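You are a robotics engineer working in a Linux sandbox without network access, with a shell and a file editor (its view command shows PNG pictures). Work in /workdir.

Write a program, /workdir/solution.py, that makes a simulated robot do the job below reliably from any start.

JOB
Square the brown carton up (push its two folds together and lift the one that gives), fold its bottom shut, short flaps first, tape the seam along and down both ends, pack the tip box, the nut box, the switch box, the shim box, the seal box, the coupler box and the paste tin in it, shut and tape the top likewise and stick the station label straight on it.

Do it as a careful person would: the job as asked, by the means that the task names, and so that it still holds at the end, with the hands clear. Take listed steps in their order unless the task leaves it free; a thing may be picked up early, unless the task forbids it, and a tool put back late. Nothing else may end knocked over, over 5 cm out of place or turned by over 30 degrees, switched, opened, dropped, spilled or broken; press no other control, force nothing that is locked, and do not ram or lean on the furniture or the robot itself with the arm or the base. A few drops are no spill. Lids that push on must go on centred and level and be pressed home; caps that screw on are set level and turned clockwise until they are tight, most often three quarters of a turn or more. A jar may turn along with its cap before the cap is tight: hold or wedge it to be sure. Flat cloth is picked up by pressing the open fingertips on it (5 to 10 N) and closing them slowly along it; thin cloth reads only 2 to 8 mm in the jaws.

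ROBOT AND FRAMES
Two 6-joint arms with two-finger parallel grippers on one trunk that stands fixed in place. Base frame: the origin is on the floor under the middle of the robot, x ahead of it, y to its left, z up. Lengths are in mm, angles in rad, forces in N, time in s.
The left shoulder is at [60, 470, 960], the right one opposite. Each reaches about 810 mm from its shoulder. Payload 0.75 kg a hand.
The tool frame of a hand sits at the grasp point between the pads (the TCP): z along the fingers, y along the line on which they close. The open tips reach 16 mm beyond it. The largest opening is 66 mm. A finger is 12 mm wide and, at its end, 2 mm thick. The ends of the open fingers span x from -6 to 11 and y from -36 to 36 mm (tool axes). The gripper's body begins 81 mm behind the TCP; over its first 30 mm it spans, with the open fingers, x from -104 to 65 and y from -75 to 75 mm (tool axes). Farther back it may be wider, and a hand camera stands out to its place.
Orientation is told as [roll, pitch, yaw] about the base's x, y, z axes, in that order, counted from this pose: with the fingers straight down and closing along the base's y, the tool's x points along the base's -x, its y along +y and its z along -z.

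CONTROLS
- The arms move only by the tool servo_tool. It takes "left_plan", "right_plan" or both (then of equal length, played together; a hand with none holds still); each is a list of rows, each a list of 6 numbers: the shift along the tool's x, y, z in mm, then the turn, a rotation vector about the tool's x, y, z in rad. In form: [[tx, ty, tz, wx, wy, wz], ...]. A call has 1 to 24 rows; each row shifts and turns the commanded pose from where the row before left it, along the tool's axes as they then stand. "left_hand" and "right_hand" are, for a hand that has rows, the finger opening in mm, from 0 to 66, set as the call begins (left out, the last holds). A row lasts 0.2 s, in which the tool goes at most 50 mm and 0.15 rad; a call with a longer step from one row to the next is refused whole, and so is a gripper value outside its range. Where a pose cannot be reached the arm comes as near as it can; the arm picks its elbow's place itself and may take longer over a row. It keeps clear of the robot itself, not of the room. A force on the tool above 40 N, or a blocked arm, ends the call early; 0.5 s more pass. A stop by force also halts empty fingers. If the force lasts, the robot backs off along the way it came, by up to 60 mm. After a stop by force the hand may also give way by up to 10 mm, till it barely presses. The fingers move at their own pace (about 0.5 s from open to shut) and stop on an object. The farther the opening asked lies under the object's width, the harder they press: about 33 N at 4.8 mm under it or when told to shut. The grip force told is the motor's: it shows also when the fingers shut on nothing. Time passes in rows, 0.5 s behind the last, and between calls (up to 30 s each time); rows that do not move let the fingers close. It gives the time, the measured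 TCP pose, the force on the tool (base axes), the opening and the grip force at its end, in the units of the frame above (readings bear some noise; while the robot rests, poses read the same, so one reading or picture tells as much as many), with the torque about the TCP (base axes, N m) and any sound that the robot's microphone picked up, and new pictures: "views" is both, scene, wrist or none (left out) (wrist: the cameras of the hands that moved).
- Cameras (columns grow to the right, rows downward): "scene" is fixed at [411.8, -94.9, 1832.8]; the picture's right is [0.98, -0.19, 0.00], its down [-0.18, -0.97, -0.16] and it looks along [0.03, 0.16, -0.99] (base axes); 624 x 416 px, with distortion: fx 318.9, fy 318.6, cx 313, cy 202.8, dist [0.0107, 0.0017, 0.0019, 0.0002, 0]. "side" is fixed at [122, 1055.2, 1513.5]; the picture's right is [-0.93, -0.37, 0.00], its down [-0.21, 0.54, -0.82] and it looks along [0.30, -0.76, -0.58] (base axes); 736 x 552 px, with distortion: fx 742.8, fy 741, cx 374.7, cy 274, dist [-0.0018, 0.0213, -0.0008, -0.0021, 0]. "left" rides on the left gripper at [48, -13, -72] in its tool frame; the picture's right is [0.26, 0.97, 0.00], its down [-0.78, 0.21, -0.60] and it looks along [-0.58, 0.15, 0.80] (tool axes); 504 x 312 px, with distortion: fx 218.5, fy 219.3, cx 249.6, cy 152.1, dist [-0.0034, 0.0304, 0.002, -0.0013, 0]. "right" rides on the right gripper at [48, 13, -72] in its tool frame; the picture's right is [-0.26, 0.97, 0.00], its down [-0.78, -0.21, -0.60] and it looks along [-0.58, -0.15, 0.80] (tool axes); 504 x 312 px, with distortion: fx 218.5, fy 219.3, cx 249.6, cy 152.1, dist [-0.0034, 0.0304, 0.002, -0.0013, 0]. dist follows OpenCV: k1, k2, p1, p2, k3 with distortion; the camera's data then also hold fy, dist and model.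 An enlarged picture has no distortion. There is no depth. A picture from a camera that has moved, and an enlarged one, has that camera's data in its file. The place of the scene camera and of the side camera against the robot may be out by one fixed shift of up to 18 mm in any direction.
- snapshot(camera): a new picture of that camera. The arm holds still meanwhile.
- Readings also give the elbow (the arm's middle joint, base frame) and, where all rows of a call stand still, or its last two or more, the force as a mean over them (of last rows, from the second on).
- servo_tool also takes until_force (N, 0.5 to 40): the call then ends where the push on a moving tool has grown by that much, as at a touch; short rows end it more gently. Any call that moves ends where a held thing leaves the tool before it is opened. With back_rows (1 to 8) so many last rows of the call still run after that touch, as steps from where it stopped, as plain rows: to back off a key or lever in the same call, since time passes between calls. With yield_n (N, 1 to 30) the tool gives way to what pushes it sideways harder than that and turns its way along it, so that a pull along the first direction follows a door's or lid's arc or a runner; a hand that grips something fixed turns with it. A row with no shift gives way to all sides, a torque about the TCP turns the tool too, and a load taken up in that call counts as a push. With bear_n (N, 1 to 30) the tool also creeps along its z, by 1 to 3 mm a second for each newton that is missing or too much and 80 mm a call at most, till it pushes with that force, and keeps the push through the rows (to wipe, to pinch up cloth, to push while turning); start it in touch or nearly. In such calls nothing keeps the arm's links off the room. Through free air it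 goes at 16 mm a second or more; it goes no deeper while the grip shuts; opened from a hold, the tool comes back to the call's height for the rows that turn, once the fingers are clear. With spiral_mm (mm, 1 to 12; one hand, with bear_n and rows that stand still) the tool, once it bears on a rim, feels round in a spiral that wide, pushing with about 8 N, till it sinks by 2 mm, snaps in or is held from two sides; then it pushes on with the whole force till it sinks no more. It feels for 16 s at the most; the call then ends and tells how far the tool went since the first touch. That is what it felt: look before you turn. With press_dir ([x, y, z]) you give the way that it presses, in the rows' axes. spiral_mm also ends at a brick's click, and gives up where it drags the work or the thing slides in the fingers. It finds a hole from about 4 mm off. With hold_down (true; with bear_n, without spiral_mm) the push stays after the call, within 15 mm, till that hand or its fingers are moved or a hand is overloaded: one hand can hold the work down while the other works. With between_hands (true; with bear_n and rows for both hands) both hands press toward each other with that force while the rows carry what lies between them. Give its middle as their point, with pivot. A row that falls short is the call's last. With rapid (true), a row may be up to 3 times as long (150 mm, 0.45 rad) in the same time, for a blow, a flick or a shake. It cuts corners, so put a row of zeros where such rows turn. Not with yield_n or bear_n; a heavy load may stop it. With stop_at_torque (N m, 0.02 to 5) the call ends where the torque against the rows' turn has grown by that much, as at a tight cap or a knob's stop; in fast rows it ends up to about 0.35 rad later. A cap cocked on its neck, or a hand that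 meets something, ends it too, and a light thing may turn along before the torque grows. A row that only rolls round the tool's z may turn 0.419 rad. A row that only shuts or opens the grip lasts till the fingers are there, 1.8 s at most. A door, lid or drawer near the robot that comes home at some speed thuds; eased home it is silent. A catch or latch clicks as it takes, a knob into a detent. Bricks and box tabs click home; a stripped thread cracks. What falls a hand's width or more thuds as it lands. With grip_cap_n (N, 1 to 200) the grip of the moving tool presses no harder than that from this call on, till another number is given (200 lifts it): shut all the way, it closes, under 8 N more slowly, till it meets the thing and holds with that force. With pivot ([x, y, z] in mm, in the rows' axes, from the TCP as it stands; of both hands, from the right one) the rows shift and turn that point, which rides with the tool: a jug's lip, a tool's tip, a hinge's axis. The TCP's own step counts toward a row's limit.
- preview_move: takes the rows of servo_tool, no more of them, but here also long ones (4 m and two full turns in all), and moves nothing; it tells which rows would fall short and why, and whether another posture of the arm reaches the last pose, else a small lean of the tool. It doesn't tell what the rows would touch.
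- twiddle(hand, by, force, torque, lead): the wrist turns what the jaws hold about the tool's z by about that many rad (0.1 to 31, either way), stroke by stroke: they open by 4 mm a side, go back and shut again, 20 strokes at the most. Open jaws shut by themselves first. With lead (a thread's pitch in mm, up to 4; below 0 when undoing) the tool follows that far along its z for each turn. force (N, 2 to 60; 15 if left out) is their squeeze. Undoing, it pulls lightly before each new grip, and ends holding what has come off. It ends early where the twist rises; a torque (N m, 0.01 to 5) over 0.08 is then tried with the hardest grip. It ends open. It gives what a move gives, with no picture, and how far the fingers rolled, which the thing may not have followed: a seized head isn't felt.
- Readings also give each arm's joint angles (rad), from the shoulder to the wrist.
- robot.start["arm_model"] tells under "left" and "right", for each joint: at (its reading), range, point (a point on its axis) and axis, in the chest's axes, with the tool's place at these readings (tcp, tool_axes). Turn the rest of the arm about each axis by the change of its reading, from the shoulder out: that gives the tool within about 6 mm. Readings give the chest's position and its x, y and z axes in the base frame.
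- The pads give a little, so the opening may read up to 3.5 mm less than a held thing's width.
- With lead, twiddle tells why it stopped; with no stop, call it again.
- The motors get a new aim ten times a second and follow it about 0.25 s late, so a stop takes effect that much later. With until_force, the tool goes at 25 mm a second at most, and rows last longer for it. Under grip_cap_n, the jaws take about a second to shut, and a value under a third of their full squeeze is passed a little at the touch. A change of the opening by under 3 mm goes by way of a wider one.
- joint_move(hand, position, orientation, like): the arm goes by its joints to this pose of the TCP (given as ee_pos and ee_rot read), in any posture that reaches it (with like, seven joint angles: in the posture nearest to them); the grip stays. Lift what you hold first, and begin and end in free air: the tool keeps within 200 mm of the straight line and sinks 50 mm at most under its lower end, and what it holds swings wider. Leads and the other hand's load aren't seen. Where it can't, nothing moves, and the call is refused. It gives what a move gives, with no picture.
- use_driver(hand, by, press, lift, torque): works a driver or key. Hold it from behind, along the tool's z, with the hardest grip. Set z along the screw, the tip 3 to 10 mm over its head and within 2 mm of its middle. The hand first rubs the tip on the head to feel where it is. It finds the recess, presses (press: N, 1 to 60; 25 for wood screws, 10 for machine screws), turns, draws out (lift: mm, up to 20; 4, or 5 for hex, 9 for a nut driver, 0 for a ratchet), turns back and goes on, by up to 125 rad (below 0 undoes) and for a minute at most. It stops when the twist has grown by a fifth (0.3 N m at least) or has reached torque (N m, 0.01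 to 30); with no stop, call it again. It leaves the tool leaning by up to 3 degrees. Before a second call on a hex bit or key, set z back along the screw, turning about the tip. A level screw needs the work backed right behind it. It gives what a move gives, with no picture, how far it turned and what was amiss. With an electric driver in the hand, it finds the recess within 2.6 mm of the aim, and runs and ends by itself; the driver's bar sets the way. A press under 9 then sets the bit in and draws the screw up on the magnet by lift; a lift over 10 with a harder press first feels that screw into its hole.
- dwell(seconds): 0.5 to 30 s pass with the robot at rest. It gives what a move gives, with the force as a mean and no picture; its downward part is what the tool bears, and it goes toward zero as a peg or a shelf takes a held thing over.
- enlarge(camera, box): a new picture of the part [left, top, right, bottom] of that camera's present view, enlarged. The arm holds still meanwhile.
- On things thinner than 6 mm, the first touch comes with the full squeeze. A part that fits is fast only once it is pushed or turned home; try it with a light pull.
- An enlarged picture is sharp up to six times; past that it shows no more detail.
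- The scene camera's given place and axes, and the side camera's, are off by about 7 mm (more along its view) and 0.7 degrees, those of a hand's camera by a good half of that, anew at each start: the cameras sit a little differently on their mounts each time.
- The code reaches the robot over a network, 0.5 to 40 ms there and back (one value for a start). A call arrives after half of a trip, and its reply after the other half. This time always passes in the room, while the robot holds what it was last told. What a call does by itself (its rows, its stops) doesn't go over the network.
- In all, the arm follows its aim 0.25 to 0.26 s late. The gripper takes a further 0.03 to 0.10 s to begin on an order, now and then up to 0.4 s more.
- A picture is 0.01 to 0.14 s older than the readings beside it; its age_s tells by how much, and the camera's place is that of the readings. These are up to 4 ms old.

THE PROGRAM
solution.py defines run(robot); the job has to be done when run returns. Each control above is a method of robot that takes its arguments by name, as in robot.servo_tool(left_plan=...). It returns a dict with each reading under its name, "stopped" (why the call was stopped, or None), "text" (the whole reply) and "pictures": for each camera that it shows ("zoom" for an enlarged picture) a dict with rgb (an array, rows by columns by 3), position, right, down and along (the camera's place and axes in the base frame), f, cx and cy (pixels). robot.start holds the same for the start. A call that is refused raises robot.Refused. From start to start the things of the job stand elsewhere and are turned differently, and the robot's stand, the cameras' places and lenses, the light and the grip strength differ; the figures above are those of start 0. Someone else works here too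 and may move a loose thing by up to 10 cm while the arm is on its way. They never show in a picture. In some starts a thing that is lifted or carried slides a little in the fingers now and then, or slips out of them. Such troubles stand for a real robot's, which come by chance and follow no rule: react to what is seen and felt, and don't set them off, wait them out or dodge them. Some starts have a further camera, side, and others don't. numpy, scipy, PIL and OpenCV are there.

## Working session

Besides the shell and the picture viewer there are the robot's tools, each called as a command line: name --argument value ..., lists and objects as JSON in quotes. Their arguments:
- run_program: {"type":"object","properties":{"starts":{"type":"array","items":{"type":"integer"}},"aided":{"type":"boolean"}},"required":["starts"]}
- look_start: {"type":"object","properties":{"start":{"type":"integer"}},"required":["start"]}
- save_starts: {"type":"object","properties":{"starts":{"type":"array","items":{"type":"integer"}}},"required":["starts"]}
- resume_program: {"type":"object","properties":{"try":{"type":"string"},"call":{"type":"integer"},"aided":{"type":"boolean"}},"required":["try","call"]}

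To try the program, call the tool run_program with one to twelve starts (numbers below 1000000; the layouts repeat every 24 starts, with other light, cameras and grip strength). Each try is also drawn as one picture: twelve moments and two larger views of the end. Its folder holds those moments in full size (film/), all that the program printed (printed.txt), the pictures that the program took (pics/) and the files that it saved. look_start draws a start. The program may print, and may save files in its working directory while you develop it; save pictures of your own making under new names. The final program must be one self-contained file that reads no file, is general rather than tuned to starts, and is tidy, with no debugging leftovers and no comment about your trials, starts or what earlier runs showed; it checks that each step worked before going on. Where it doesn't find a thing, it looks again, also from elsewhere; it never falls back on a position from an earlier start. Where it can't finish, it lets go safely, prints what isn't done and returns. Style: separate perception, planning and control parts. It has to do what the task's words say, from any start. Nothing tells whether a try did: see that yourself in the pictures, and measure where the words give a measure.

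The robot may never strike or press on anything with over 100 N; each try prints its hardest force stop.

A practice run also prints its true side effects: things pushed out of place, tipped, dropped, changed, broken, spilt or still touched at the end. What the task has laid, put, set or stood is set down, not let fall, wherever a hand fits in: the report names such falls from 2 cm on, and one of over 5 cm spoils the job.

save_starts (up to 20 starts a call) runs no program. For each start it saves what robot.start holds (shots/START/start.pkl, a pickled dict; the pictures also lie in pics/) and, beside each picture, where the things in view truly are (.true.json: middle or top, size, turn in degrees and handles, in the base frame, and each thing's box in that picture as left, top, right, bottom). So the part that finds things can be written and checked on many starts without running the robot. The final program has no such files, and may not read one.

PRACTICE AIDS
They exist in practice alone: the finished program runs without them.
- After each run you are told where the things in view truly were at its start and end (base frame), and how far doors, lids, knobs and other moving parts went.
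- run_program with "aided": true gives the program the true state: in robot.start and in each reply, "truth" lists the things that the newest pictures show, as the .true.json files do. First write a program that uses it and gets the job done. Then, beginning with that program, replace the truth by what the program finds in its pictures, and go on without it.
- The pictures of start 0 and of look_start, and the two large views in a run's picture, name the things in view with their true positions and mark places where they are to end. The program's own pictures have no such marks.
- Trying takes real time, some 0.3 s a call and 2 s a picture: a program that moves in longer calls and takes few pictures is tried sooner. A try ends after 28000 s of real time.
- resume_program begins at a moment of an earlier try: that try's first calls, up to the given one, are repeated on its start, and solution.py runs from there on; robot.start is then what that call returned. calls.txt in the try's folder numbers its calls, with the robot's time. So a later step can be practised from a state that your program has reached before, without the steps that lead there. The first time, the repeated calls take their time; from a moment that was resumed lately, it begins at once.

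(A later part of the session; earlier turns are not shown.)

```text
truly, at the end (base frame, mm): brown carton middle [487.0, 5.0, 792.0], turned -33.0 degrees; tip box middle [403.0, 10.0, 763.0], turned 148.0 degrees; brown carton inside top [439.0, -68.0, 748.0], turned -33.0 degrees; nut box middle [369.0, -39.0, 765.0], turned -33.0 degrees; switch box middle [416.0, -115.0, 759.0], turned 150.0 degrees; shim box middle [476.0, -21.0, 754.0], turned 145.0 degrees; seal box middle [482.0, -153.0, 762.0], turned -31.0 degrees; coupler box middle [443.0, -67.0, 758.0], turned 147.0 degrees; paste tin middle [516.0, -87.0, 764.0], turned -95.0 degrees; station label middle [420.0, -103.0, 845.0], turned 59.0 degrees; label feeder middle [429.0, -463.0, 777.0], turned -101.0 degrees
truly, parts that move: brown carton back bottom flap turns from 90 (shut) to 0 (open) degrees: 0 at the start, 0 to 90.3 on the way, 90 at the end; brown carton right bottom flap turns from 90 (shut) to 0 (open) degrees: -0 at the start, -0 to 123 on the way, 89.7 at the end; brown carton back wall turns from 90 (shut) to 0 (open) degrees: 178 at the start, 45 to 178 on the way, 91.3 at the end; brown carton right wall turns from 90 (shut) to 0 (open) degrees: 2 at the start, 2 to 135 on the way, 88.7 at the end; brown carton front bottom flap turns from 90 (shut) to 0 (open) degrees: 0 at the start, 0 to 90.3 on the way, 90 at the end; brown carton left bottom flap turns from 90 (shut) to 0 (open) degrees: 0 at the start, 0 to 122.1 on the way, 89.7 at the end; brown carton left wall turns from 90 (shut) to 0 (open) degrees: 2 at the start, 2 to 135 on the way, 88.7 at the end; brown carton back top flap turns from 90 (shut) to 0 (open) degrees: 0 at the start, 0 to 90.3 on the way,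 90.2 at the end
The carton is packed, taped and labelled.

start 100: the program ran to its end; ended at 1178 s after 725 calls; force stops 0; side effects: none; picture: runs/068_start100/film.png
truly, at the start (base frame, mm): brown carton middle [437.0, 98.0, 742.0], turned -87.0 degrees; tip box middle [391.0, 321.0, 756.0], turned -92.0 degrees; brown carton inside top [392.0, 96.0, 828.0], turned -87.0 degrees; nut box middle [405.0, 417.0, 758.0], turned -105.0 degrees; switch box middle [465.0, 306.0, 754.0], turned -100.0 degrees; shim box middle [476.0, 424.0, 751.0], turned -87.0 degrees; seal box middle [558.0, 285.0, 755.0], turned -78.0 degrees; coupler box middle [555.0, 400.0, 755.0], turned -61.0 degrees; paste tin middle [650.0, 223.0, 757.0], turned -118.0 degrees; station label middle [416.0, -462.0, 815.0], turned -77.0 degrees; brown carton back bottom flap middle [353.0, -77.0, 752.0], turned to 0.0 degrees (shut 90.0, open 0.0); brown carton back wall middle [446.0, -72.0, 752.0], turned to 178.0 degrees (shut 90.0, open 0.0); brown carton front bottom flap middle [343.0, 93.0, 742.0], turned to 0.0 degrees (shut 90.0, open 0.0); brown carton left bottom flap middle [345.0, 128.0, 749.0], turned to 0.0 degrees (shut 90.0, open 0.0); brown carton back top flap middle [540.0, -66.0, 752.0], turned to 0.0 degrees (shut 90.0, open 0.0); brown carton left wall middle [435.0, 133.0, 749.0], turned to 2.0 degrees (shut 90.0, open 0.0)
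truly, at the end (base frame, mm): brown carton middle [492.0, 22.0, 792.0], turned -36.0 degrees; tip box middle [413.0, 34.0, 763.0], turned 144.0 degrees; brown carton inside top [441.0, -49.0, 748.0], turned -36.0 degrees; nut box middle [371.0, -18.0, 765.0], turned -35.0 degrees; switch box middle [412.0, -93.0, 759.0], turned -34.0 degrees; shim box middle [479.0, -6.0, 754.0], turned 142.0 degrees; seal box middle [481.0, -128.0, 762.0], turned -33.0 degrees; coupler box middle [442.0, -47.0, 760.0], turned 146.0 degrees; paste tin middle [514.0, -74.0, 764.0], turned -122.0 degrees; station label middle [424.0, -93.0, 845.0], turned -127.0 degrees; label feeder middle [441.0, -456.0, 777.0], turned -77.0 degrees
truly, parts that move: brown carton back bottom flap turns from 90 (shut) to 0 (open) degrees: 0 at the start, 0 to 90.3 on the way, 90 at the end; brown carton back wall turns from 90 (shut) to 0 (open) degrees: 178 at the start, 45 to 178 on the way, 91.6 at the end; brown carton front bottom flap turns from 90 (shut) to 0 (open) degrees: 0 at the start, 0 to 90.3 on the way, 90 at the end; brown carton left bottom flap turns from 90 (shut) to 0 (open) degrees: 0 at the start, 0 to 126.8 on the way, 89.7 at the end; brown carton back top flap turns from 90 (shut) to 0 (open) degrees: 0 at the start, 0 to 90.3 on the way, 90.1 at the end; brown carton left wall turns from 90 (shut) to 0 (open) degrees: 2 at the start, 2 to 135 on the way, 88.5 at the end; brown carton left top flap turns from 90 (shut) to 0 (open) degrees: 0 at the start, 0 to 128.3 on the way, 90 at the end; brown carton front top flap turns from 90 (shut) to 0 (open) degrees: 0 at the start, 0 to 90.3 on the way, 90.2 at the end
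While folding the short top flaps: the carton was out of sight
While turning the carton to the tape gun: a move ended early (stopped in row 9 (right hand): the arm was blocked (hand on something outside); the commanded pose is now the measured one)
While turning the carton to the tape gun: a move ended early (stopped in row 3 (right hand): the arm was blocked (hand on something outside); the commanded pose is now the measured one)
While turning the carton to the tape gun: a move ended early (stopped in row 3 (right hand): the arm was blocked (hand on something outside); the commanded pose is now the measured one)
While turning the carton to the tape gun: a move ended early (stopped in row 3 (right hand): the arm was blocked (hand on something outside); the commanded pose is now the measured one)
While turning the carton to the tape gun: a move ended early (stopped in row 6 (right hand): the arm was blocked (hand on something outside); the commanded pose is now the measured one)
While turning the carton to the tape gun: a move ended early (stopped in row 6 (right hand): the arm was blocked (hand on something outside); the commanded pose is now the measured one)
The carton is packed, taped and labelled.

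start 101: the program ran to its end; ended at 1121 s after 694 calls; force stops 0; side effects: none; picture: runs/068_start101/film.png
truly, at the start (base frame, mm): brown carton middle [354.0, 113.0, 742.0], turned -69.0 degrees; tip box middle [288.0, 299.0, 756.0], turned -112.0 degrees; brown carton inside top [312.0, 97.0, 828.0], turned -69.0 degrees; nut box middle [286.0, 423.0, 758.0], turned -112.0 degrees; switch box middle [375.0, 305.0, 754.0], turned -68.0 degrees; shim box middle [398.0, 400.0, 751.0], turned -88.0 degrees; seal box middle [469.0, 326.0, 755.0], turned -81.0 degrees; coupler box middle [494.0, 426.0, 755.0], turned -119.0 degrees; paste tin middle [551.0, 310.0, 757.0], turned -92.0 degrees; station label middle [328.0, -451.0, 815.0], turned -120.0 degrees; brown carton front bottom flap middle [266.0, 79.0, 742.0], turned to 0.0 degrees (shut 90.0, open 0.0); brown carton left bottom flap middle [257.0, 113.0, 749.0], turned to 0.0 degrees (shut 90.0, open 0.0); brown carton back bottom flap middle [327.0, -80.0, 752.0], turned to 0.0 degrees (shut 90.0, open 0.0); brown carton left wall middle [341.0, 145.0, 749.0], turned to 2.0 degrees (shut 90.0, open 0.0); brown carton back wall middle [414.0, -46.0, 752.0], turned to 178.0 degrees (shut 90.0, open 0.0); brown carton front top flap middle [441.0, 146.0, 742.0], turned to 0.0 degrees (shut 90.0, open 0.0)
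truly, at the end (base frame, mm): brown carton middle [441.0, 32.0, 792.0], turned -29.0 degrees; tip box middle [359.0, 32.0, 763.0], turned 154.0 degrees; brown carton inside top [399.0, -45.0, 748.0], turned -29.0 degrees; nut box middle [324.0, -23.0, 765.0], turned -29.0 degrees; switch box middle [376.0, -92.0, 759.0], turned 153.0 degrees; shim box middle [432.0, 2.0, 754.0], turned 153.0 degrees; seal box middle [446.0, -126.0, 762.0], turned -21.0 degrees; coupler box middle [402.0, -45.0, 758.0], turned -29.0 degrees; paste tin middle [473.0, -61.0, 764.0], turned 0.0 degrees; station label middle [372.0, -80.0, 845.0], turned 62.0 degrees; label feeder middle [350.0, -464.0, 777.0], turned -120.0 degrees
truly, parts that move: brown carton front bottom flap turns from 90 (shut) to 0 (open) degrees: 0 at the start, -0.5 to 90.3 on the way, 90 at the end; brown carton left bottom flap turns from 90 (shut) to 0 (open) degrees: 0 at the start, 0 to 122.6 on the way, 89.7 at the end; brown carton back bottom flap turns from 90 (shut) to 0 (open) degrees: 0 at the start, -0.6 to 90.3 on the way, 90 at the end; brown carton left wall turns from 90 (shut) to 0 (open) degrees: 2 at the start, 2 to 135 on the way, 88.6 at the end; brown carton back wall turns from 90 (shut) to 0 (open) degrees: 178 at the start, 45 to 178 on the way, 91.4 at the end; brown carton front top flap turns from 90 (shut) to 0 (open) degrees: 0 at the start, 0 to 90.3 on the way, 90.2 at the end; brown carton back top flap turns from 90 (shut) to 0 (open) degrees: 0 at the start, -0.7 to 90.3 on the way, 90.1 at the end; brown carton left top flap turns from 90 (shut) to 0 (open) degrees: 0 at the start, 0 to 124.3 on the way, 90 at the end
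While finding the things: the carton was out of sight
While packing the shim box: a move ended early (stopped in row 6 (left hand): the held thing left the tool; the commanded pose is now the measured one)
The carton is packed, taped and labelled.

start 102: the program ran to its end; ended at 1012 s after 606 calls; force stops 0; side effects: none; picture: runs/068_start102/film.png
truly, at the start (base frame, mm): brown carton middle [416.0, 124.0, 742.0], turned -96.0 degrees; tip box middle [300.0, 326.0, 756.0], turned -60.0 degrees; brown carton inside top [372.0, 129.0, 828.0], turned -96.0 degrees; nut box middle [308.0, 440.0, 758.0], turned -101.0 degrees; switch box middle [378.0, 305.0, 754.0], turned -92.0 degrees; shim box middle [382.0, 391.0, 751.0], turned -81.0 degrees; seal box middle [456.0, 304.0, 755.0], turned -77.0 degrees; coupler box middle [453.0, 412.0, 755.0], turned -76.0 degrees; paste tin middle [540.0, 364.0, 757.0], turned -106.0 degrees; station label middle [334.0, -469.0, 815.0], turned -114.0 degrees; brown carton back bottom flap middle [305.0, -35.0, 752.0], turned to 0.0 degrees (shut 90.0, open 0.0); brown carton back wall middle [398.0, -45.0, 752.0], turned to 178.0 degrees (shut 90.0, open 0.0); brown carton back top flap middle [491.0, -55.0, 752.0], turned to 0.0 degrees (shut 90.0, open 0.0); brown carton front bottom flap middle [323.0, 134.0, 742.0], turned to 0.0 degrees (shut 90.0, open 0.0); brown carton left bottom flap middle [331.0, 169.0, 749.0], turned to 0.0 degrees (shut 90.0, open 0.0); brown carton left wall middle [420.0, 159.0, 749.0], turned to 2.0 degrees (shut 90.0, open 0.0)
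truly, at the end (base frame, mm): brown carton middle [445.0, 17.0, 792.0], turned -36.0 degrees; tip box middle [360.0, 32.0, 763.0], turned 140.0 degrees; brown carton inside top [394.0, -53.0, 748.0], turned -36.0 degrees; nut box middle [324.0, -20.0, 765.0], turned -36.0 degrees; switch box middle [365.0, -96.0, 759.0], turned 146.0 degrees; shim box middle [429.0, -6.0, 754.0], turned 141.0 degrees; seal box middle [429.0, -137.0, 762.0], turned -28.0 degrees; coupler box middle [396.0, -51.0, 760.0], turned 145.0 degrees; paste tin middle [470.0, -77.0, 764.0], turned -21.0 degrees; station label middle [370.0, -89.0, 845.0], turned 54.0 degrees; label feeder middle [358.0, -480.0, 777.0], turned -114.0 degrees; red tape gun middle [422.0, -277.0, 769.0], turned 6.0 degrees
truly, parts that move: brown carton back bottom flap turns from 90 (shut) to 0 (open) degrees: 0 at the start, 0 to 90.3 on the way, 90 at the end; brown carton back wall turns from 90 (shut) to 0 (open) degrees: 178 at the start, 45 to 178 on the way, 91 at the end; brown carton back top flap turns from 90 (shut) to 0 (open) degrees: 0 at the start, 0 to 90.3 on the way, 90.1 at the end; brown carton front bottom flap turns from 90 (shut) to 0 (open) degrees: 0 at the start, -0.1 to 90.3 on the way, 90 at the end; brown carton left bottom flap turns from 90 (shut) to 0 (open) degrees: 0 at the start, 0 to 124.8 on the way, 89.7 at the end; brown carton left wall turns from 90 (shut) to 0 (open) degrees: 2 at the start, 2 to 135 on the way, 89 at the end; brown carton left top flap turns from 90 (shut) to 0 (open) degrees: 0 at the start, 0 to 125.4 on the way, 90 at the end; brown carton front top flap turns from 90 (shut) to 0 (open) degrees: 0 at the start, 0 to 90.3 on the way, 90.2 at the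 end
While packing the nut box: the nut box has been moved
While packing the nut box: the nut box has been moved
The carton is packed, taped and labelled.

start 103: the program ran to its end; ended at 981 s after 593 calls; force stops 0; side effects: none; picture: runs/068_start103/film.png
truly, at the start (base frame, mm): tip box middle [295.0, 316.0, 756.0], turned -87.0 degrees; brown carton inside top [299.0, 101.0, 828.0], turned -76.0 degrees; nut box middle [309.0, 432.0, 758.0], turned -92.0 degrees; switch box middle [391.0, 309.0, 754.0], turned -102.0 degrees; shim box middle [377.0, 441.0, 751.0], turned -86.0 degrees; seal box middle [482.0, 294.0, 755.0], turned -95.0 degrees; coupler box middle [467.0, 407.0, 755.0], turned -86.0 degrees; paste tin middle [565.0, 326.0, 757.0], turned -58.0 degrees; station label middle [365.0, -486.0, 815.0], turned -106.0 degrees; brown carton front bottom flap middle [252.0, 89.0, 742.0], turned to 0.0 degrees (shut 90.0, open 0.0); brown carton left bottom flap middle [247.0, 124.0, 749.0], turned to 0.0 degrees (shut 90.0, open 0.0); brown carton back bottom flap middle [292.0, -76.0, 752.0], turned to 0.0 degrees (shut 90.0, open 0.0); brown carton left wall middle [334.0, 146.0, 749.0], turned to 2.0 degrees (shut 90.0, open 0.0); brown carton back wall middle [383.0, -53.0, 752.0], turned to 178.0 degrees (shut 90.0, open 0.0); brown carton front top flap middle [434.0, 134.0, 742.0], turned to 0.0 degrees (shut 90.0, open 0.0); brown carton left top flap middle [422.0, 167.0, 749.0], turned to 0.0 degrees (shut 90.0, open 0.0)
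truly, at the end (base frame, mm): brown carton middle [445.0, 19.0, 792.0], turned -33.0 degrees; tip box middle [357.0, 27.0, 763.0], turned 146.0 degrees; brown carton inside top [397.0, -54.0, 748.0], turned -33.0 degrees; nut box middle [322.0, -22.0, 765.0], turned -33.0 degrees; switch box middle [367.0, -96.0, 761.0], turned -31.0 degrees; shim box middle [433.0, -4.0, 754.0], turned 145.0 degrees; seal box middle [436.0, -137.0, 762.0], turned -29.0 degrees; coupler box middle [398.0, -50.0, 758.0], turned 147.0 degrees; paste tin middle [470.0, -75.0, 764.0], turned -1.0 degrees; station label middle [374.0, -88.0, 845.0], turned 58.0 degrees; label feeder middle [391.0, -494.0, 777.0], turned -106.0 degrees; red tape gun middle [454.0, -318.0, 769.0], turned 3.0 degrees
truly, parts that move: brown carton front bottom flap turns from 90 (shut) to 0 (open) degrees: 0 at the start, -0.2 to 90.3 on the way, 90 at the end; brown carton left bottom flap turns from 90 (shut) to 0 (open) degrees: 0 at the start, 0 to 120.7 on the way, 89.7 at the end; brown carton back bottom flap turns from 90 (shut) to 0 (open) degrees: 0 at the start, -0.3 to 90.3 on the way, 90 at the end; brown carton left wall turns from 90 (shut) to 0 (open) degrees: 2 at the start, 2 to 135 on the way, 90.6 at the end; brown carton back wall turns from 90 (shut) to 0 (open) degrees: 178 at the start, 45 to 178 on the way, 89.4 at the end; brown carton front top flap turns from 90 (shut) to 0 (open) degrees: 0 at the start, 0 to 90.3 on the way, 90.2 at the end; brown carton left top flap turns from 90 (shut) to 0 (open) degrees: 0 at the start, 0 to 124.2 on the way, 90 at the end; brown carton back top flap turns from 90 (shut) to 0 (open) degrees: 0 at the start, -0.7 to 90.3 on the way,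 90.1 at the end
The carton is packed, taped and labelled.

start 104: the program ran to its end; ended at 554 s after 354 calls; force stops 2, the hardest at 40 N; side effects: none; picture: runs/068_start104/film.png
truly, at the start (base frame, mm): brown carton middle [360.0, 100.0, 742.0], turned -81.0 degrees; tip box middle [293.0, 298.0, 756.0], turned -108.0 degrees; brown carton inside top [316.0, 94.0, 828.0], turned -81.0 degrees; nut box middle [287.0, 401.0, 758.0], turned -80.0 degrees; switch box middle [364.0, 322.0, 754.0], turned -89.0 degrees; shim box middle [359.0, 444.0, 751.0], turned -92.0 degrees; seal box middle [437.0, 293.0, 755.0], turned -64.0 degrees; coupler box middle [424.0, 398.0, 755.0], turned -98.0 degrees; paste tin middle [505.0, 401.0, 757.0], turned -80.0 degrees; station label middle [516.0, -462.0, 815.0], turned -119.0 degrees; brown carton back wall middle [386.0, -68.0, 752.0], turned to 178.0 degrees (shut 90.0, open 0.0); brown carton back bottom flap middle [293.0, -82.0, 752.0], turned to 0.0 degrees (shut 90.0, open 0.0); brown carton left wall middle [355.0, 135.0, 749.0], turned to 2.0 degrees (shut 90.0, open 0.0); brown carton front bottom flap middle [268.0, 86.0, 742.0], turned to 0.0 degrees (shut 90.0, open 0.0); brown carton back top flap middle [479.0, -54.0, 752.0], turned to 0.0 degrees (shut 90.0, open 0.0); brown carton left bottom flap middle [266.0, 122.0, 749.0], turned to 0.0 degrees (shut 90.0, open 0.0)
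truly, at the end (base frame, mm): brown carton middle [446.0, 58.0, 915.0], turned -90.0 degrees; tip box middle [292.0, 300.0, 756.0], turned -107.0 degrees; brown carton inside top [491.0, 58.0, 829.0], turned -90.0 degrees; nut box middle [287.0, 401.0, 758.0], turned -80.0 degrees; switch box middle [364.0, 322.0, 754.0], turned -89.0 degrees; shim box middle [359.0, 444.0, 751.0], turned -92.0 degrees; seal box middle [437.0, 293.0, 755.0], turned -64.0 degrees; coupler box middle [424.0, 398.0, 755.0], turned -98.0 degrees; paste tin middle [505.0, 401.0, 757.0], turned -80.0 degrees; station label middle [516.0, -462.0, 815.0], turned -119.0 degrees; label feeder middle [538.0, -475.0, 777.0], turned -119.0 degrees; red tape gun middle [446.0, -312.0, 769.0], turned -6.0 degrees
truly, parts that move: brown carton back wall turns from 90 (shut) to 0 (open) degrees: 178 at the start, 45 to 178 on the way, 91.7 at the end; brown carton back bottom flap turns from 90 (shut) to 0 (open) degrees: 0 at the start, -1.6 to 90.3 on the way, 90.1 at the end; brown carton left wall turns from 90 (shut) to 0 (open) degrees: 2 at the start, 2 to 135 on the way, 88.3 at the end; brown carton front bottom flap turns from 90 (shut) to 0 (open) degrees: 0 at the start, -1.3 to 90.3 on the way, 90.1 at the end; brown carton back top flap turns from 90 (shut) to 0 (open) degrees: 0 at the start, 0 to 1.1 on the way, 1.1 at the end; brown carton left bottom flap turns from 90 (shut) to 0 (open) degrees: 0 at the start, 0 to 121.3 on the way, 89.9 at the end; brown carton left top flap turns from 90 (shut) to 0 (open) degrees: 0 at the start, 0 to 1.3 on the way, 1.3 at the end; brown carton front top flap turns from 90 (shut) to 0 (open) degrees: 0 at the start, 0 to 1.3 on the way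, 0.7 at the end
While packing the tip box: the carton is not to be seen
While packing the tip box: the carton is not to be seen
While packing the tip box: a move ended early (stopped in row 8 (left hand): the force on the tool passed its limit at 40 N (the readings are from after the stop); the commanded pose is now the measured one)
While packing the tip box: a move ended early (stopped in row 7 (left hand): the force on the tool passed its limit at 40 N (the readings are from after the stop); the commanded pose is now the measured one)
While packing the tip box: the carton is not to be seen
While packing the tip box: the carton is not to be seen
While packing the tip box: the carton is not to be seen
While packing the tip box: the carton is not to be seen
Not done: packing the tip box, packing the nut box, packing the switch box, packing the shim box, packing the seal box, packing the coupler box, packing the paste tin, folding the short top flaps, turning the carton to the tape gun, folding the long top flaps, fetching the tape gun, taping the top, putting the tape gun back, sticking the label on, pressing the label down, having the label straight

start 105: the program ran to its end; ended at 1008 s after 600 calls; force stops 0; side effects: none; picture: runs/068_start105/film.png
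truly, at the start (base frame, mm): brown carton middle [396.0, 128.0, 742.0], turned -86.0 degrees; tip box middle [299.0, 306.0, 756.0], turned -80.0 degrees; brown carton inside top [352.0, 125.0, 828.0], turned -86.0 degrees; nut box middle [284.0, 444.0, 758.0], turned -80.0 degrees; switch box middle [378.0, 305.0, 754.0], turned -92.0 degrees; shim box middle [373.0, 393.0, 751.0], turned -73.0 degrees; seal box middle [481.0, 328.0, 755.0], turned -109.0 degrees; coupler box middle [501.0, 416.0, 755.0], turned -107.0 degrees; paste tin middle [563.0, 332.0, 757.0], turned -91.0 degrees; station label middle [398.0, -496.0, 815.0], turned -76.0 degrees; brown carton back bottom flap middle [314.0, -48.0, 752.0], turned to 0.0 degrees (shut 90.0, open 0.0); brown carton front bottom flap middle [303.0, 122.0, 742.0], turned to 0.0 degrees (shut 90.0, open 0.0); brown carton back wall middle [408.0, -41.0, 752.0], turned to 178.0 degrees (shut 90.0, open 0.0); brown carton left bottom flap middle [304.0, 157.0, 749.0], turned to 0.0 degrees (shut 90.0, open 0.0); brown carton left wall middle [394.0, 163.0, 749.0], turned to 2.0 degrees (shut 90.0, open 0.0); brown carton back top flap middle [502.0, -35.0, 752.0], turned to 0.0 degrees (shut 90.0, open 0.0)
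truly, at the end (base frame, mm): brown carton middle [450.0, 32.0, 792.0], turned -34.0 degrees; tip box middle [366.0, 42.0, 763.0], turned 146.0 degrees; brown carton inside top [402.0, -40.0, 748.0], turned -34.0 degrees; nut box middle [329.0, -8.0, 765.0], turned 147.0 degrees; switch box middle [370.0, -84.0, 759.0], turned 147.0 degrees; shim box middle [434.0, 8.0, 754.0], turned 143.0 degrees; seal box middle [442.0, -122.0, 762.0], turned -32.0 degrees; coupler box middle [402.0, -38.0, 760.0], turned -33.0 degrees; paste tin middle [476.0, -62.0, 764.0], turned -36.0 degrees; station label middle [381.0, -83.0, 845.0], turned -124.0 degrees; label feeder middle [423.0, -489.0, 777.0], turned -76.0 degrees
truly, parts that move: brown carton back bottom flap turns from 90 (shut) to 0 (open) degrees: 0 at the start, 0 to 90.3 on the way, 90 at the end; brown carton front bottom flap turns from 90 (shut) to 0 (open) degrees: 0 at the start, 0 to 90.3 on the way, 90 at the end; brown carton back wall turns from 90 (shut) to 0 (open) degrees: 178 at the start, 45 to 178 on the way, 89.7 at the end; brown carton left bottom flap turns from 90 (shut) to 0 (open) degrees: 0 at the start, 0 to 126.8 on the way, 89.7 at the end; brown carton left wall turns from 90 (shut) to 0 (open) degrees: 2 at the start, 2 to 135 on the way, 90.3 at the end; brown carton back top flap turns from 90 (shut) to 0 (open) degrees: 0 at the start, 0 to 90.3 on the way, 90.1 at the end; brown carton left top flap turns from 90 (shut) to 0 (open) degrees: 0 at the start, 0 to 128 on the way, 90 at the end; brown carton front top flap turns from 90 (shut) to 0 (open) degrees: 0 at the start, 0 to 90.3 on the way, 90.2 at the end
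The carton is packed, taped and labelled.

start 106: the program ran to its end; ended at 997 s after 609 calls; force stops 0; side effects: none; picture: runs/068_start106/film.png
truly, at the start (base frame, mm): brown carton middle [407.0, 118.0, 742.0], turned -98.0 degrees; tip box middle [308.0, 338.0, 756.0], turned -92.0 degrees; brown carton inside top [363.0, 124.0, 828.0], turned -98.0 degrees; nut box middle [302.0, 427.0, 758.0], turned -98.0 degrees; switch box middle [394.0, 312.0, 754.0], turned -86.0 degrees; shim box middle [378.0, 424.0, 751.0], turned -83.0 degrees; seal box middle [458.0, 305.0, 755.0], turned -88.0 degrees; coupler box middle [481.0, 445.0, 755.0], turned -105.0 degrees; paste tin middle [525.0, 332.0, 757.0], turned -84.0 degrees; station label middle [328.0, -471.0, 815.0], turned -122.0 degrees; brown carton back bottom flap middle [291.0, -37.0, 752.0], turned to 0.0 degrees (shut 90.0, open 0.0); brown carton back wall middle [383.0, -50.0, 752.0], turned to 178.0 degrees (shut 90.0, open 0.0); brown carton front bottom flap middle [314.0, 131.0, 742.0], turned to 0.0 degrees (shut 90.0, open 0.0); brown carton left bottom flap middle [322.0, 165.0, 749.0], turned to 0.0 degrees (shut 90.0, open 0.0); brown carton left wall middle [412.0, 153.0, 749.0], turned to 2.0 degrees (shut 90.0, open 0.0); brown carton back top flap middle [476.0, -63.0, 752.0], turned to 0.0 degrees (shut 90.0, open 0.0)
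truly, at the end (base frame, mm): brown carton middle [452.0, 19.0, 792.0], turned -35.0 degrees; tip box middle [362.0, 27.0, 763.0], turned 143.0 degrees; brown carton inside top [402.0, -52.0, 748.0], turned -35.0 degrees; nut box middle [330.0, -23.0, 765.0], turned -36.0 degrees; switch box middle [374.0, -96.0, 759.0], turned -32.0 degrees; shim box middle [439.0, -9.0, 754.0], turned 144.0 degrees; seal box middle [440.0, -137.0, 762.0], turned -25.0 degrees; coupler box middle [404.0, -53.0, 760.0], turned -35.0 degrees; paste tin middle [474.0, -76.0, 764.0], turned 3.0 degrees; station label middle [372.0, -81.0, 845.0], turned 55.0 degrees; label feeder middle [350.0, -484.0, 777.0], turned -122.0 degrees; red tape gun middle [423.0, -312.0, 769.0], turned -1.0 degrees
truly, parts that move: brown carton back bottom flap turns from 90 (shut) to 0 (open) degrees: 0 at the start, -0.1 to 90.3 on the way, 90 at the end; brown carton back wall turns from 90 (shut) to 0 (open) degrees: 178 at the start, 45 to 178 on the way, 91.8 at the end; brown carton front bottom flap turns from 90 (shut) to 0 (open) degrees: 0 at the start, 0 to 90.3 on the way, 90 at the end; brown carton left bottom flap turns from 90 (shut) to 0 (open) degrees: 0 at the start, 0 to 122.5 on the way, 89.7 at the end; brown carton left wall turns from 90 (shut) to 0 (open) degrees: 2 at the start, 2 to 135 on the way, 88.2 at the end; brown carton back top flap turns from 90 (shut) to 0 (open) degrees: 0 at the start, 0 to 90.3 on the way, 90.1 at the end; brown carton left top flap turns from 90 (shut) to 0 (open) degrees: 0 at the start, 0 to 127.1 on the way, 90 at the end; brown carton front top flap turns from 90 (shut) to 0 (open) degrees: 0 at the start, 0 to 90.3 on the way, 90.2 at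 the end
The carton is packed, taped and labelled.

start 107: the program ran to its end; ended at 959 s after 589 calls; force stops 0; side effects: none; picture: runs/068_start107/film.png
truly, at the start (base frame, mm): brown carton middle [446.0, 122.0, 742.0], turned -78.0 degrees; tip box middle [372.0, 305.0, 756.0], turned -83.0 degrees; brown carton inside top [402.0, 113.0, 828.0], turned -78.0 degrees; nut box middle [379.0, 447.0, 758.0], turned -86.0 degrees; switch box middle [501.0, 313.0, 754.0], turned -90.0 degrees; shim box middle [448.0, 405.0, 751.0], turned -98.0 degrees; seal box middle [577.0, 336.0, 755.0], turned -81.0 degrees; coupler box middle [614.0, 422.0, 755.0], turned -87.0 degrees; paste tin middle [660.0, 265.0, 757.0], turned -76.0 degrees; station label middle [421.0, -459.0, 815.0], turned -103.0 degrees; brown carton back bottom flap middle [388.0, -64.0, 752.0], turned to 0.0 degrees (shut 90.0, open 0.0); brown carton back wall middle [480.0, -45.0, 752.0], turned to 178.0 degrees (shut 90.0, open 0.0); brown carton front bottom flap middle [354.0, 103.0, 742.0], turned to 0.0 degrees (shut 90.0, open 0.0); brown carton left bottom flap middle [351.0, 138.0, 749.0], turned to 0.0 degrees (shut 90.0, open 0.0); brown carton left wall middle [439.0, 156.0, 749.0], turned to 2.0 degrees (shut 90.0, open 0.0); brown carton left top flap middle [527.0, 174.0, 749.0], turned to 0.0 degrees (shut 90.0, open 0.0)
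truly, at the end (base frame, mm): brown carton middle [484.0, 7.0, 792.0], turned -30.0 degrees; tip box middle [401.0, 17.0, 763.0], turned 152.0 degrees; brown carton inside top [441.0, -68.0, 748.0], turned -30.0 degrees; nut box middle [367.0, -41.0, 765.0], turned 150.0 degrees; switch box middle [412.0, -115.0, 759.0], turned 150.0 degrees; shim box middle [473.0, -16.0, 754.0], turned -32.0 degrees; seal box middle [484.0, -149.0, 762.0], turned -26.0 degrees; coupler box middle [439.0, -64.0, 760.0], turned -30.0 degrees; paste tin middle [517.0, -84.0, 764.0], turned -77.0 degrees; station label middle [420.0, -109.0, 845.0], turned -120.0 degrees; label feeder middle [446.0, -465.0, 777.0], turned -103.0 degrees
truly, parts that move: brown carton back bottom flap turns from 90 (shut) to 0 (open) degrees: 0 at the start, 0 to 90.3 on the way, 90 at the end; brown carton back wall turns from 90 (shut) to 0 (open) degrees: 178 at the start, 45 to 178 on the way, 90.2 at the end; brown carton front bottom flap turns from 90 (shut) to 0 (open) degrees: 0 at the start, 0 to 90.3 on the way, 90 at the end; brown carton left bottom flap turns from 90 (shut) to 0 (open) degrees: 0 at the start, 0 to 122.8 on the way, 89.7 at the end; brown carton left wall turns from 90 (shut) to 0 (open) degrees: 2 at the start, 2 to 135 on the way, 89.8 at the end; brown carton left top flap turns from 90 (shut) to 0 (open) degrees: 0 at the start, 0 to 126 on the way, 90 at the end; brown carton right bottom flap turns from 90 (shut) to 0 (open) degrees: -0 at the start, -0 to 122.3 on the way, 89.7 at the end; brown carton front top flap turns from 90 (shut) to 0 (open) degrees: 0 at the start, 0 to 90.3 on the way, 90.2 at the end
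The carton is packed, taped and labelled.
```

View /workdir/runs/068_start104/film.png

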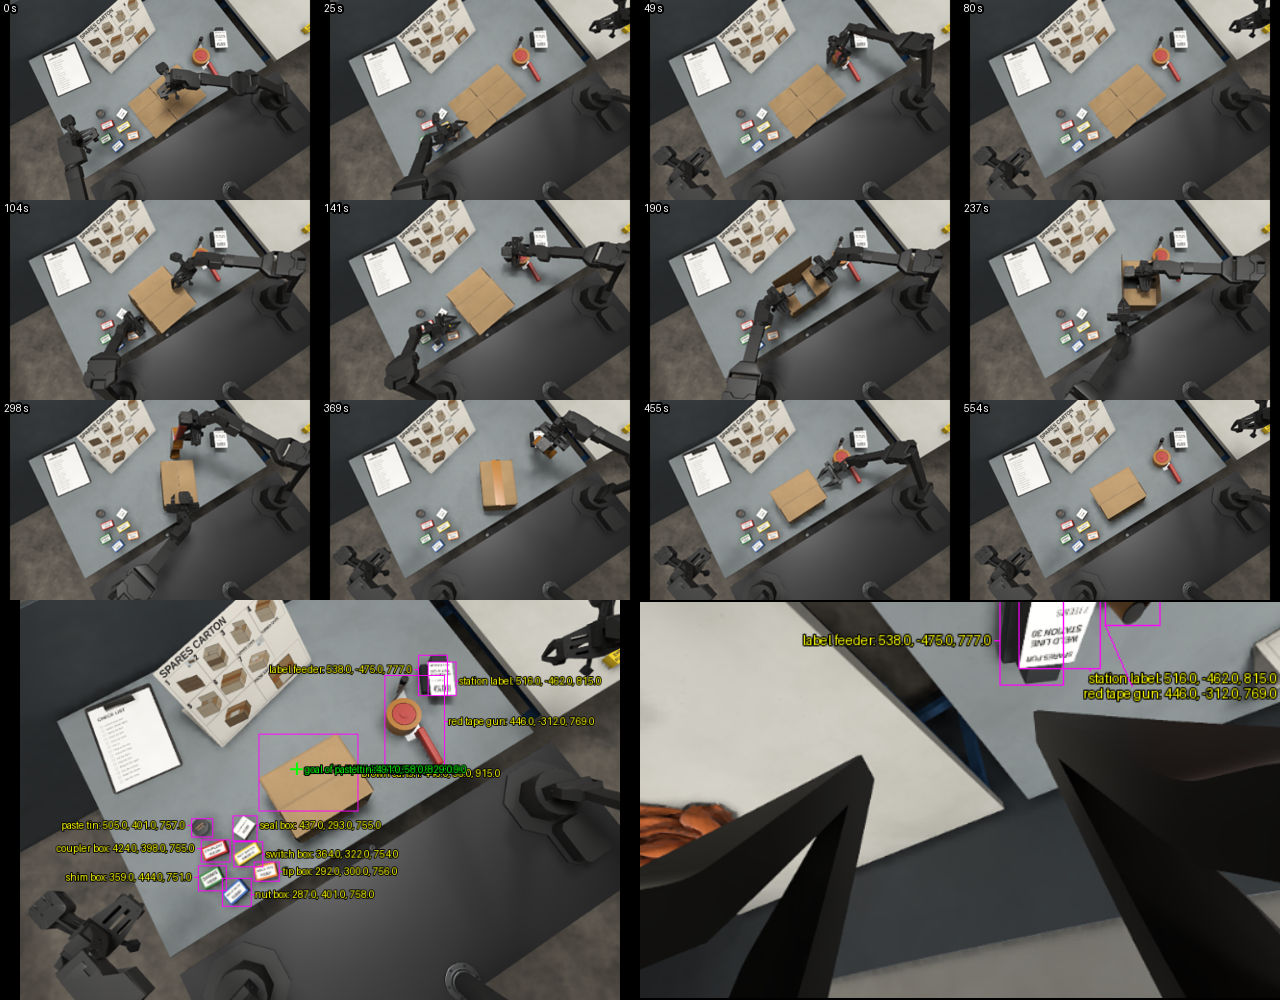

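```bash
cd /workdir; ls runs/068_start104/pics | grep png | tr '\n' ' ' | cut -c1-3000; sed -n 250,354p runs/068_start104/calls.txt | awk '{printf "%s:%s:%s ",$1,$2,substr($4,1,3)}'
```

```text
000_left.png 000_right.png 000_scene.png 000_side.png 005_zoom.png 006_zoom.png 007_zoom.png 008_zoom.png 009_zoom.png 010_zoom.png 011_zoom.png 012_zoom.png 013_zoom.png 014_zoom.png 015_zoom.png 016_zoom.png 017_zoom.png 018_zoom.png 019_zoom.png 020_zoom.png 021_zoom.png 022_zoom.png 023_zoom.png 024_zoom.png 025_zoom.png 029_left.png 033_left.png 035_left.png 038_left.png 041_left.png 043_left.png 046_left.png 050_left.png 056_right.png 060_right.png 062_right.png 065_right.png 068_right.png 070_right.png 073_right.png 077_right.png 080_zoom.png 081_zoom.png 083_zoom.png 084_zoom.png 085_zoom.png 086_zoom.png 087_zoom.png 088_zoom.png 089_zoom.png 090_zoom.png 096_zoom.png 117_zoom.png 118_left.png 129_zoom.png 139_zoom.png 149_zoom.png 156_zoom.png 157_zoom.png 158_zoom.png 164_zoom.png 173_zoom.png 183_zoom.png 184_zoom.png 185_zoom.png 204_zoom.png 210_zoom.png 213_zoom.png 224_zoom.png 278_zoom.png 288_zoom.png 297_zoom.png 307_zoom.png 315_zoom.png 322_zoom.png 326_zoom.png 330_zoom.png 333_zoom.png 334_zoom.png 335_zoom.png 336_zoom.png 337_zoom.png 341_zoom.png 342_zoom.png 343_zoom.png 346_zoom.png 347_zoom.png 348_zoom.png 349_zoom.png 351_zoom.png 352_zoom.png 353_zoom.png 358_zoom.png 359_zoom.png 361_zoom.png 363_zoom.png 364_zoom.png 365_zoom.png 370_zoom.png 371_zoom.png 374_zoom.png 375_zoom.png 378_zoom.png 379_zoom.png 382_zoom.png 383_zoom.png 387_zoom.png 388_zoom.png 
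250:400.5:enl 251:403.6:ser 252:404.7:ser 253:405.8:ser 254:408.1:ser 255:410.4:ser 256:411.6:ser 257:413.1:ser 258:413.1:enl 259:417.2:ser 260:419.1:joi 261:423.4:joi 262:424.6:joi 263:426.9:ser 264:428.4:joi 265:431.3:joi 266:432.3:joi 267:432.3:enl 268:435.3:ser 269:436.4:ser 270:437.5:ser 271:442.5:ser 272:447.5:ser 273:448.6:ser 274:450.1:ser 275:450.1:enl 276:453.4:joi 277:455.4:joi 278:457.4:joi 279:459.5:joi 280:460.4:joi 281:460.4:enl 282:463.1:ser 283:465.2:joi 284:466.1:joi 285:466.1:enl 286:468.1:ser 287:469.4:ser 288:471.2:ser 289:471.2:enl 290:474.1:joi 291:475.9:joi 292:475.9:enl 293:477.4:enl 294:477.4:enl 295:478.8:enl 296:480.6:enl 297:482.6:ser 298:483.3:ser 299:483.3:enl 300:485.1:enl 301:486.7:enl 302:488.7:ser 303:489.4:ser 304:489.5:enl 305:490.8:enl 306:492.3:enl 307:494.1:enl 308:496.4:joi 309:496.4:enl 310:497.9:enl 311:497.9:enl 312:501.6:ser 313:502.4:ser 314:504.1:ser 315:504.8:ser 316:504.9:enl 317:506.8:enl 318:508.7:enl 319:511.2:joi 320:511.2:enl 321:513.0:enl 322:513.0:enl 323:516.6:ser 324:517.3:ser 325:519.0:ser 326:519.7:ser 327:519.7:enl 328:521.4:enl 329:523.5:ser 330:524.2:ser 331:524.2:enl 332:525.8:enl 333:527.9:ser 334:528.6:ser 335:528.6:enl 336:530.1:enl 337:532.3:ser 338:533.0:ser 339:533.0:enl 340:534.6:enl 341:536.7:ser 342:537.5:ser 343:537.5:enl 344:538.4:enl 345:541.7:joi 346:543.0:joi 347:545.1:ser 348:546.2:ser 349:547.1:ser 350:548.0:ser 351:549.4:ser 352:551.1:ser 353:552.0:joi 354:553.9:joi 
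```

```bash
cd /workdir && ./vv 4 runs/068_start104/pics/{297,307,315,322,326,330,333,334}_zoom.png; cat src/see.py
```

```text
# ---------------------------------------------------------------------------
# Perception
# ---------------------------------------------------------------------------

# Hues against the table's grey: red minus blue, and green minus the mean of both, over their sum.
HUES = {'brown': (0.18, 0.0), 'orange': (0.33, -0.04), 'yellow': (0.3, 0.08), 'red': (0.33, -0.15),
        'blue': (-0.25, -0.04), 'green': (-0.01, 0.16), 'pale': (0.045, 0.0)}


class Camera:
    """A camera's place on its mount, and what is measured of its errors."""

    def __init__(self, name, data, arm=None):
        self.name, self.arm, self.data = name, arm, data
        axes = Rotation.from_matrix(np.column_stack([data['right'], data['down'], data['along']])).as_matrix()
        self.mount = vec(*data['position']), axes
        if arm:
            self.mount = compose(inverse(arm.pose), self.mount)
        self.error = np.zeros(6)    # shift (mm) and turn (rad) in its own axes
        self.grey = None            # how it sees the table

    def pose(self, joints=None):
        pose = compose(self.mount, (self.error[:3], rot_exp(self.error[3:])))
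        return compose(self.arm.pose_at(self.arm.joints if joints is None else joints), pose) if self.arm else pose


class Picture:
    """A picture, with where it was taken from and where the arms were."""

    def __init__(self, camera, data, arms=()):
        self.camera, self.rgb = camera, np.asarray(data['rgb'], np.float32)
        self.joints = camera.arm and camera.arm.joints
        self.focal, self.centre = vec(data['f'], data.get('fy', data['f'])), vec(data['cx'], data['cy'])
        self.distortion = data.get('dist', np.zeros(5))
        self.spheres = [arm_spheres(arm, arm.joints) for arm in arms]
        self.layers = {}

    @property
    def eye(self):
        return self.camera.pose(self.joints)[0]

    def project(self, points):
        place, axes = self.camera.pose(self.joints)
        local = (points - place) @ axes
        x, y = np.moveaxis(local[..., :2] / np.maximum(local[..., 2:], 1), -1, 0).clip(-2, 2)
        k1, k2, p1, p2, _ = self.distortion
        r2 = x * x + y * y
        gain = 1 + k1 * r2 + k2 * r2 * r2 + 2 * p1 * y + 2 * p2 * x
        return np.stack([x * gain + p2 * r2, y * gain + p1 * r2], -1) * self.focal + self.centre

    def hidden(self, points, margin=4.0):
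        """Which of the points an arm hides."""
        eye = self.eye
        rays, result = points - eye, np.zeros(len(points), bool)
        for centres, radii in self.spheres:
            depth = unit(rays) @ (centres - eye).T
            off = ((centres - eye) ** 2).sum(1) - depth ** 2
            result |= ((off < (radii + margin) ** 2) & (depth > 25 + radii)
                       & (depth < np.linalg.norm(rays, axis=1)[:, None] + radii)).any(1)
        return result

    def layer(self, colour):
        """How much of that colour each pixel has; it drops by about 1 across a clear edge."""
        if self.camera.grey is None:
            self.camera.grey = table_grey([self])
        if colour not in self.layers:
            red, green, blue = np.moveaxis(cv2.GaussianBlur(self.rgb, (0, 0), 0.7) / self.camera.grey, -1, 0)
            if colour == 'white':
                layer = np.log(np.minimum(np.minimum(red, green), blue) + 0.1) / 0.35
            elif colour == 'dark':
                layer = -np.log(np.maximum(np.maximum(red, green), blue) + 0.1) / 0.35
            else:
                hue = (red - blue + 1j * (green - (red + blue) / 2)) / (red + green + blue + 0.15)
                hue /= complex(*HUES[colour])
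                layer = (np.minimum(hue.real, 2.3 - hue.real).clip(0, 1)
                         - 2.5 * np.maximum(np.abs(hue.imag) - 0.015 / np.hypot(*HUES[colour]), 0)).clip(0, 1)
            self.layers[colour] = layer.astype(np.float32)
        return self.layers[colour]

    def sample(self, image, pixels):
        return map_coordinates(image, [pixels[..., 1], pixels[..., 0]], order=1, cval=np.nan)

    def colours(self, points):
        """The colours at those of the points that are in sight."""
        pixels = self.project(points[~self.hidden(points)])
        colours = np.stack([self.sample(self.rgb[..., k], pixels) for k in range(3)], -1)
        return colours[~np.isnan(colours[:, 0])]


def level_grid(centre, half_x, half_y, step):
    x, y = np.meshgrid(*(np.arange(-half, half + step / 2, step) for half in (half_x, half_y)), indexing='ij')
    return centre + np.stack([x, y, 0 * x], -1)


def table_grey(pictures):
    """The colour of the table in these pictures."""
    spots = level_grid(vec(500, 0, TABLE), 170, 540, 15).reshape(-1, 3)
    colours = np.vstack([vec(150, 150, 150), *(picture.colours(spots) for picture in pictures)])
    return np.median(colours[(np.ptp(colours, axis=1) < 0.25 * colours.mean(1)) & (colours.mean(1) > 60)], axis=0)


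Edges = namedtuple('Edges', 'parts points pixels across tried')


def find_edges(picture, blocks, marks, reach):
    """Looks across each mark, so many pixels to both sides, for the place where its colour ends."""
    places = blocks.world(marks.parts, marks.points)
    pixels = picture.project(places)
    along = picture.project(places + np.cross(unit(places - picture.eye), marks.normals)) - pixels
    across = unit(along[:, ::-1] * (1, -1) + 1e-9)
    width = int(2 * max(2.5, reach / 4))
    offsets = np.arange(-2 * reach - width, 2 * reach + width + 1) / 2
    profile = picture.sample(picture.layer(marks.colour), pixels[:, None] + across[:, None] * offsets[:, None])
    kernel = np.sign(np.arange(width, -width - 1, -1)) / width
    drops = np.nan_to_num(np.lib.stride_tricks.sliding_window_view(profile, len(kernel), axis=1) @ kernel, nan=-1)
    offsets = offsets[width:-width]
    best = (drops - 0.15 * np.abs(offsets) / reach).argmax(1)
    peak = drops[np.arange(len(best)), best]
    weights = np.maximum(drops - 0.7 * peak[:, None], 0) * (np.abs(offsets - offsets[best, None]) <= width / 3)
    shift = (weights * offsets).sum(1) / (weights.sum(1) + 1e-9) - 0.25
    tried = ~picture.hidden(places) & (drops[:, len(offsets) // 2] != -1)
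    found = tried & (peak > 0.3)
    return Edges(marks.parts[found], marks.points[found], (pixels + across * shift[:, None])[found], across[found],
                 tried.sum())


def adjust(thing, pictures, unknowns, reaches):
    """Fits the unknowns, pairs of an array and its spreads, so that the thing's marks meet the pictures' edges.

    Gives the share of the marks in sight that then lie on an edge, and their number.
    """
    starts = [values.copy() for values, _ in unknowns]
    free = [np.flatnonzero(spreads) for _, spreads in unknowns]

    def misses(steps):
        for (values, spreads), start, index, part in zip(unknowns, starts, free,
                                                         np.split(steps, np.cumsum([len(i) for i in free]))):
            values[index] = start[index] + part * np.asarray(spreads)[index]
        blocks = Blocks(thing.blocks())
        return np.concatenate([((picture.project(blocks.world(e.parts, e.points)) - e.pixels) * e.across).sum(1)
                               for picture, e in edges])

    steps = np.zeros(sum(map(len, free)))
    for reach in reaches:
        edges = [(picture, find_edges(picture, Blocks(thing.blocks()), marks, reach))
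                 for picture in pictures for marks in thing.marks(picture.eye)]
        miss, scale = misses(steps), max(1.0, reach / 4)
        slopes = np.array([misses(steps + probe) - miss for probe in np.eye(len(steps)) * 0.01]).T / 0.01
        change = np.zeros(len(steps))
        for soft in (3, 2, 1, 1, 1, 1):
            weights = 1 / (scale ** 2 + ((miss + slopes @ change) / soft) ** 2)
            change = -np.linalg.solve(slopes.T * weights @ slopes + np.eye(len(steps)),
                                      slopes.T @ (weights * miss) + steps)
        steps += change
        miss = misses(steps)
    met = (np.abs(miss) < 2).sum()
    return met / max(1, sum(e.tried for _, e in edges)), met


def search(thing, picture, span, taken=()):
    """Moves a thing, by up to span along x and y, and turns it to where its marks fit the picture best."""
    eye, start, yaws, step, layouts = picture.eye, thing.state.copy(), thing.YAWS, thing.GRID, []
    for yaw in yaws:
        thing.state[2] = start[2] + yaw
        blocks = Blocks(thing.blocks())
        layouts.append([(marks.colour, blocks.world(*marks[:2]) + marks.normals * step * vec(-1.2, 1.2)[:, None, None])
                        for marks in thing.marks(eye)])
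    centre = vec(*start[:2], layouts[0][0][1][..., 2].mean())
    layouts = [[(colour, np.rint((eye + (p - eye) * (centre[2] - eye[2]) / (p - eye)[..., 2:] - centre)[..., :2]
                                 / step).astype(int)) for colour, p in layout] for layout in layouts]
    pad, half = max(np.abs(cells).max() for layout in layouts for _, cells in layout), span // step
    pixels = picture.project(level_grid(centre, (half + pad) * step, (half + pad) * step, step))
    views = {colour: picture.sample(picture.layer(colour), pixels) for colour, _ in layouts[0]}
    scores = np.zeros((len(yaws), 2 * half + 1, 2 * half + 1), np.float32)
    for score, layout in zip(scores, layouts):
        pairs = [(colour, pair + pad) for colour, cells in layout for pair in cells.swapaxes(0, 1)]
        pairs = pairs[::len(pairs) // 80 + 1]
        for colour, pair in pairs:
            inner, outer = (views[colour][i:i + score.shape[0], j:j + score.shape[1]] for i, j in pair)
            score += np.nan_to_num(inner - outer).clip(-0.3, 1) / len(pairs)
    places = level_grid(centre, half * step, half * step, step)[..., :2]
    scores -= 0.05 * (np.linalg.norm(places - start[:2], axis=2) / span + np.abs(yaws)[:, None, None] / 60)
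    for other in taken:
        scores[:, np.linalg.norm(places - other.state[:2], axis=2) < 35] = -1
    turned, i, j = np.unravel_index(scores.argmax(), scores.shape)
    thing.state[:3] = *places[i, j], start[2] + yaws[turned]


def table_edge(picture):
    """The x of the table's near edge."""
    grid = level_grid(vec(300, 0, TABLE), 130, 480, 2)[:, ::6]
    light = picture.sample(picture.layer('white'), picture.project(grid)).clip(-1.2, 0)
    return grid[2 + np.nan_to_num(light[4:] - light[:-4]).mean(1).argmax(), 0, 0]


class Eyes:
    """Takes pictures and finds the things in them."""

    def __init__(self, rig):
        self.rig = rig
        self.cameras = {name: Camera(name, rig.robot.start['pictures'][name], rig.arms.get(name))
                        for name in ('scene', *HANDS)}

    def picture(self, name, centre=None, radius=None):
        """A new picture: enlarged round a place, where that is given and in view."""
        camera, robot = self.cameras[name], self.rig.robot
        if centre is not None:
            whole = Picture(camera, camera.data)
            size = whole.focal * radius / max((centre - whole.eye) @ camera.pose()[1][:, 2], 1)
            box = (whole.project(centre) + [-size, size]).clip(0, whole.rgb.shape[1::-1]).astype(int)
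            if np.ptp(box, axis=0).min() > 30:
                data = robot.enlarge(camera=name, box=box.ravel().tolist())['pictures']['zoom']
                return Picture(camera, data, self.rig.arms.values())
        return Picture(camera, robot.snapshot(camera=name)['pictures'][name], self.rig.arms.values())

    def locate(self, thing, cameras=('scene',), span=110, taken=()):
        """Looks for a thing round where it is thought to be, and updates it if it is seen."""
        pictures = [self.picture(name, thing.middle, thing.VIEW + span - 110) for name in cameras]
        best, needed = None, 0.6
        for guess in [copy.deepcopy(thing)] + thing.variants() * thing.upset:
            search(guess, pictures[0], span, taken)
            views = pictures.copy()
            if np.linalg.norm(guess.state[:2] - thing.state[:2]) > 50:
                views[0] = self.picture(cameras[0], guess.middle, guess.VIEW)
            share, count = adjust(guess, views, [(guess.state, guess.spreads)], guess.REACHES)
            if share > needed and count >= 15:
                best, needed = guess, share + 0.03
        if best:
            vars(thing).update(vars(best), upset=False)
        return bool(best)

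    def measure_hold(self, gun):
        """Measures, from the other hand, how the tape gun sits in the jaws."""
        before, picture = gun.hold.copy(), self.picture('left', gun.blocks()[0][0], 130)
        picture.spheres = []
        share, count = adjust(gun, [picture], [(gun.hold, (8, 0, 4, 5))], (30, 20, 12, 6, 4, 3))
        if share < 0.3 or count < 15:
            gun.hold[:] = before
        gun.arm.take(gun)

    def calibrate(self, carton, pictures):
        """Measures the errors of the arms and the cameras from many pictures of the flat carton."""
        errors = [(self.cameras['scene'].error, (6, 6, 10, 0.01, 0.01, 0.01))]
        for name, arm in self.rig.arms.items():
            camera = self.cameras[name]
            camera.grey = table_grey([picture for picture in pictures if picture.camera is camera])
            errors += [(arm.zero, np.radians([1.5, 0.8, 0.8, 3, 1.5, 3])), (arm.base, (3, 3, 3)),
                       (camera.error, (3, 3, 7, 0.007, 0.007, 0.007))]
        if adjust(carton, pictures, [(carton.state, (20, 20, 3)), *errors], (40, 30, 20, 12, 6, 3, 3))[0] > 0.7:
            return True
        for values, _ in errors:
            values[:] = 0
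        return False
```

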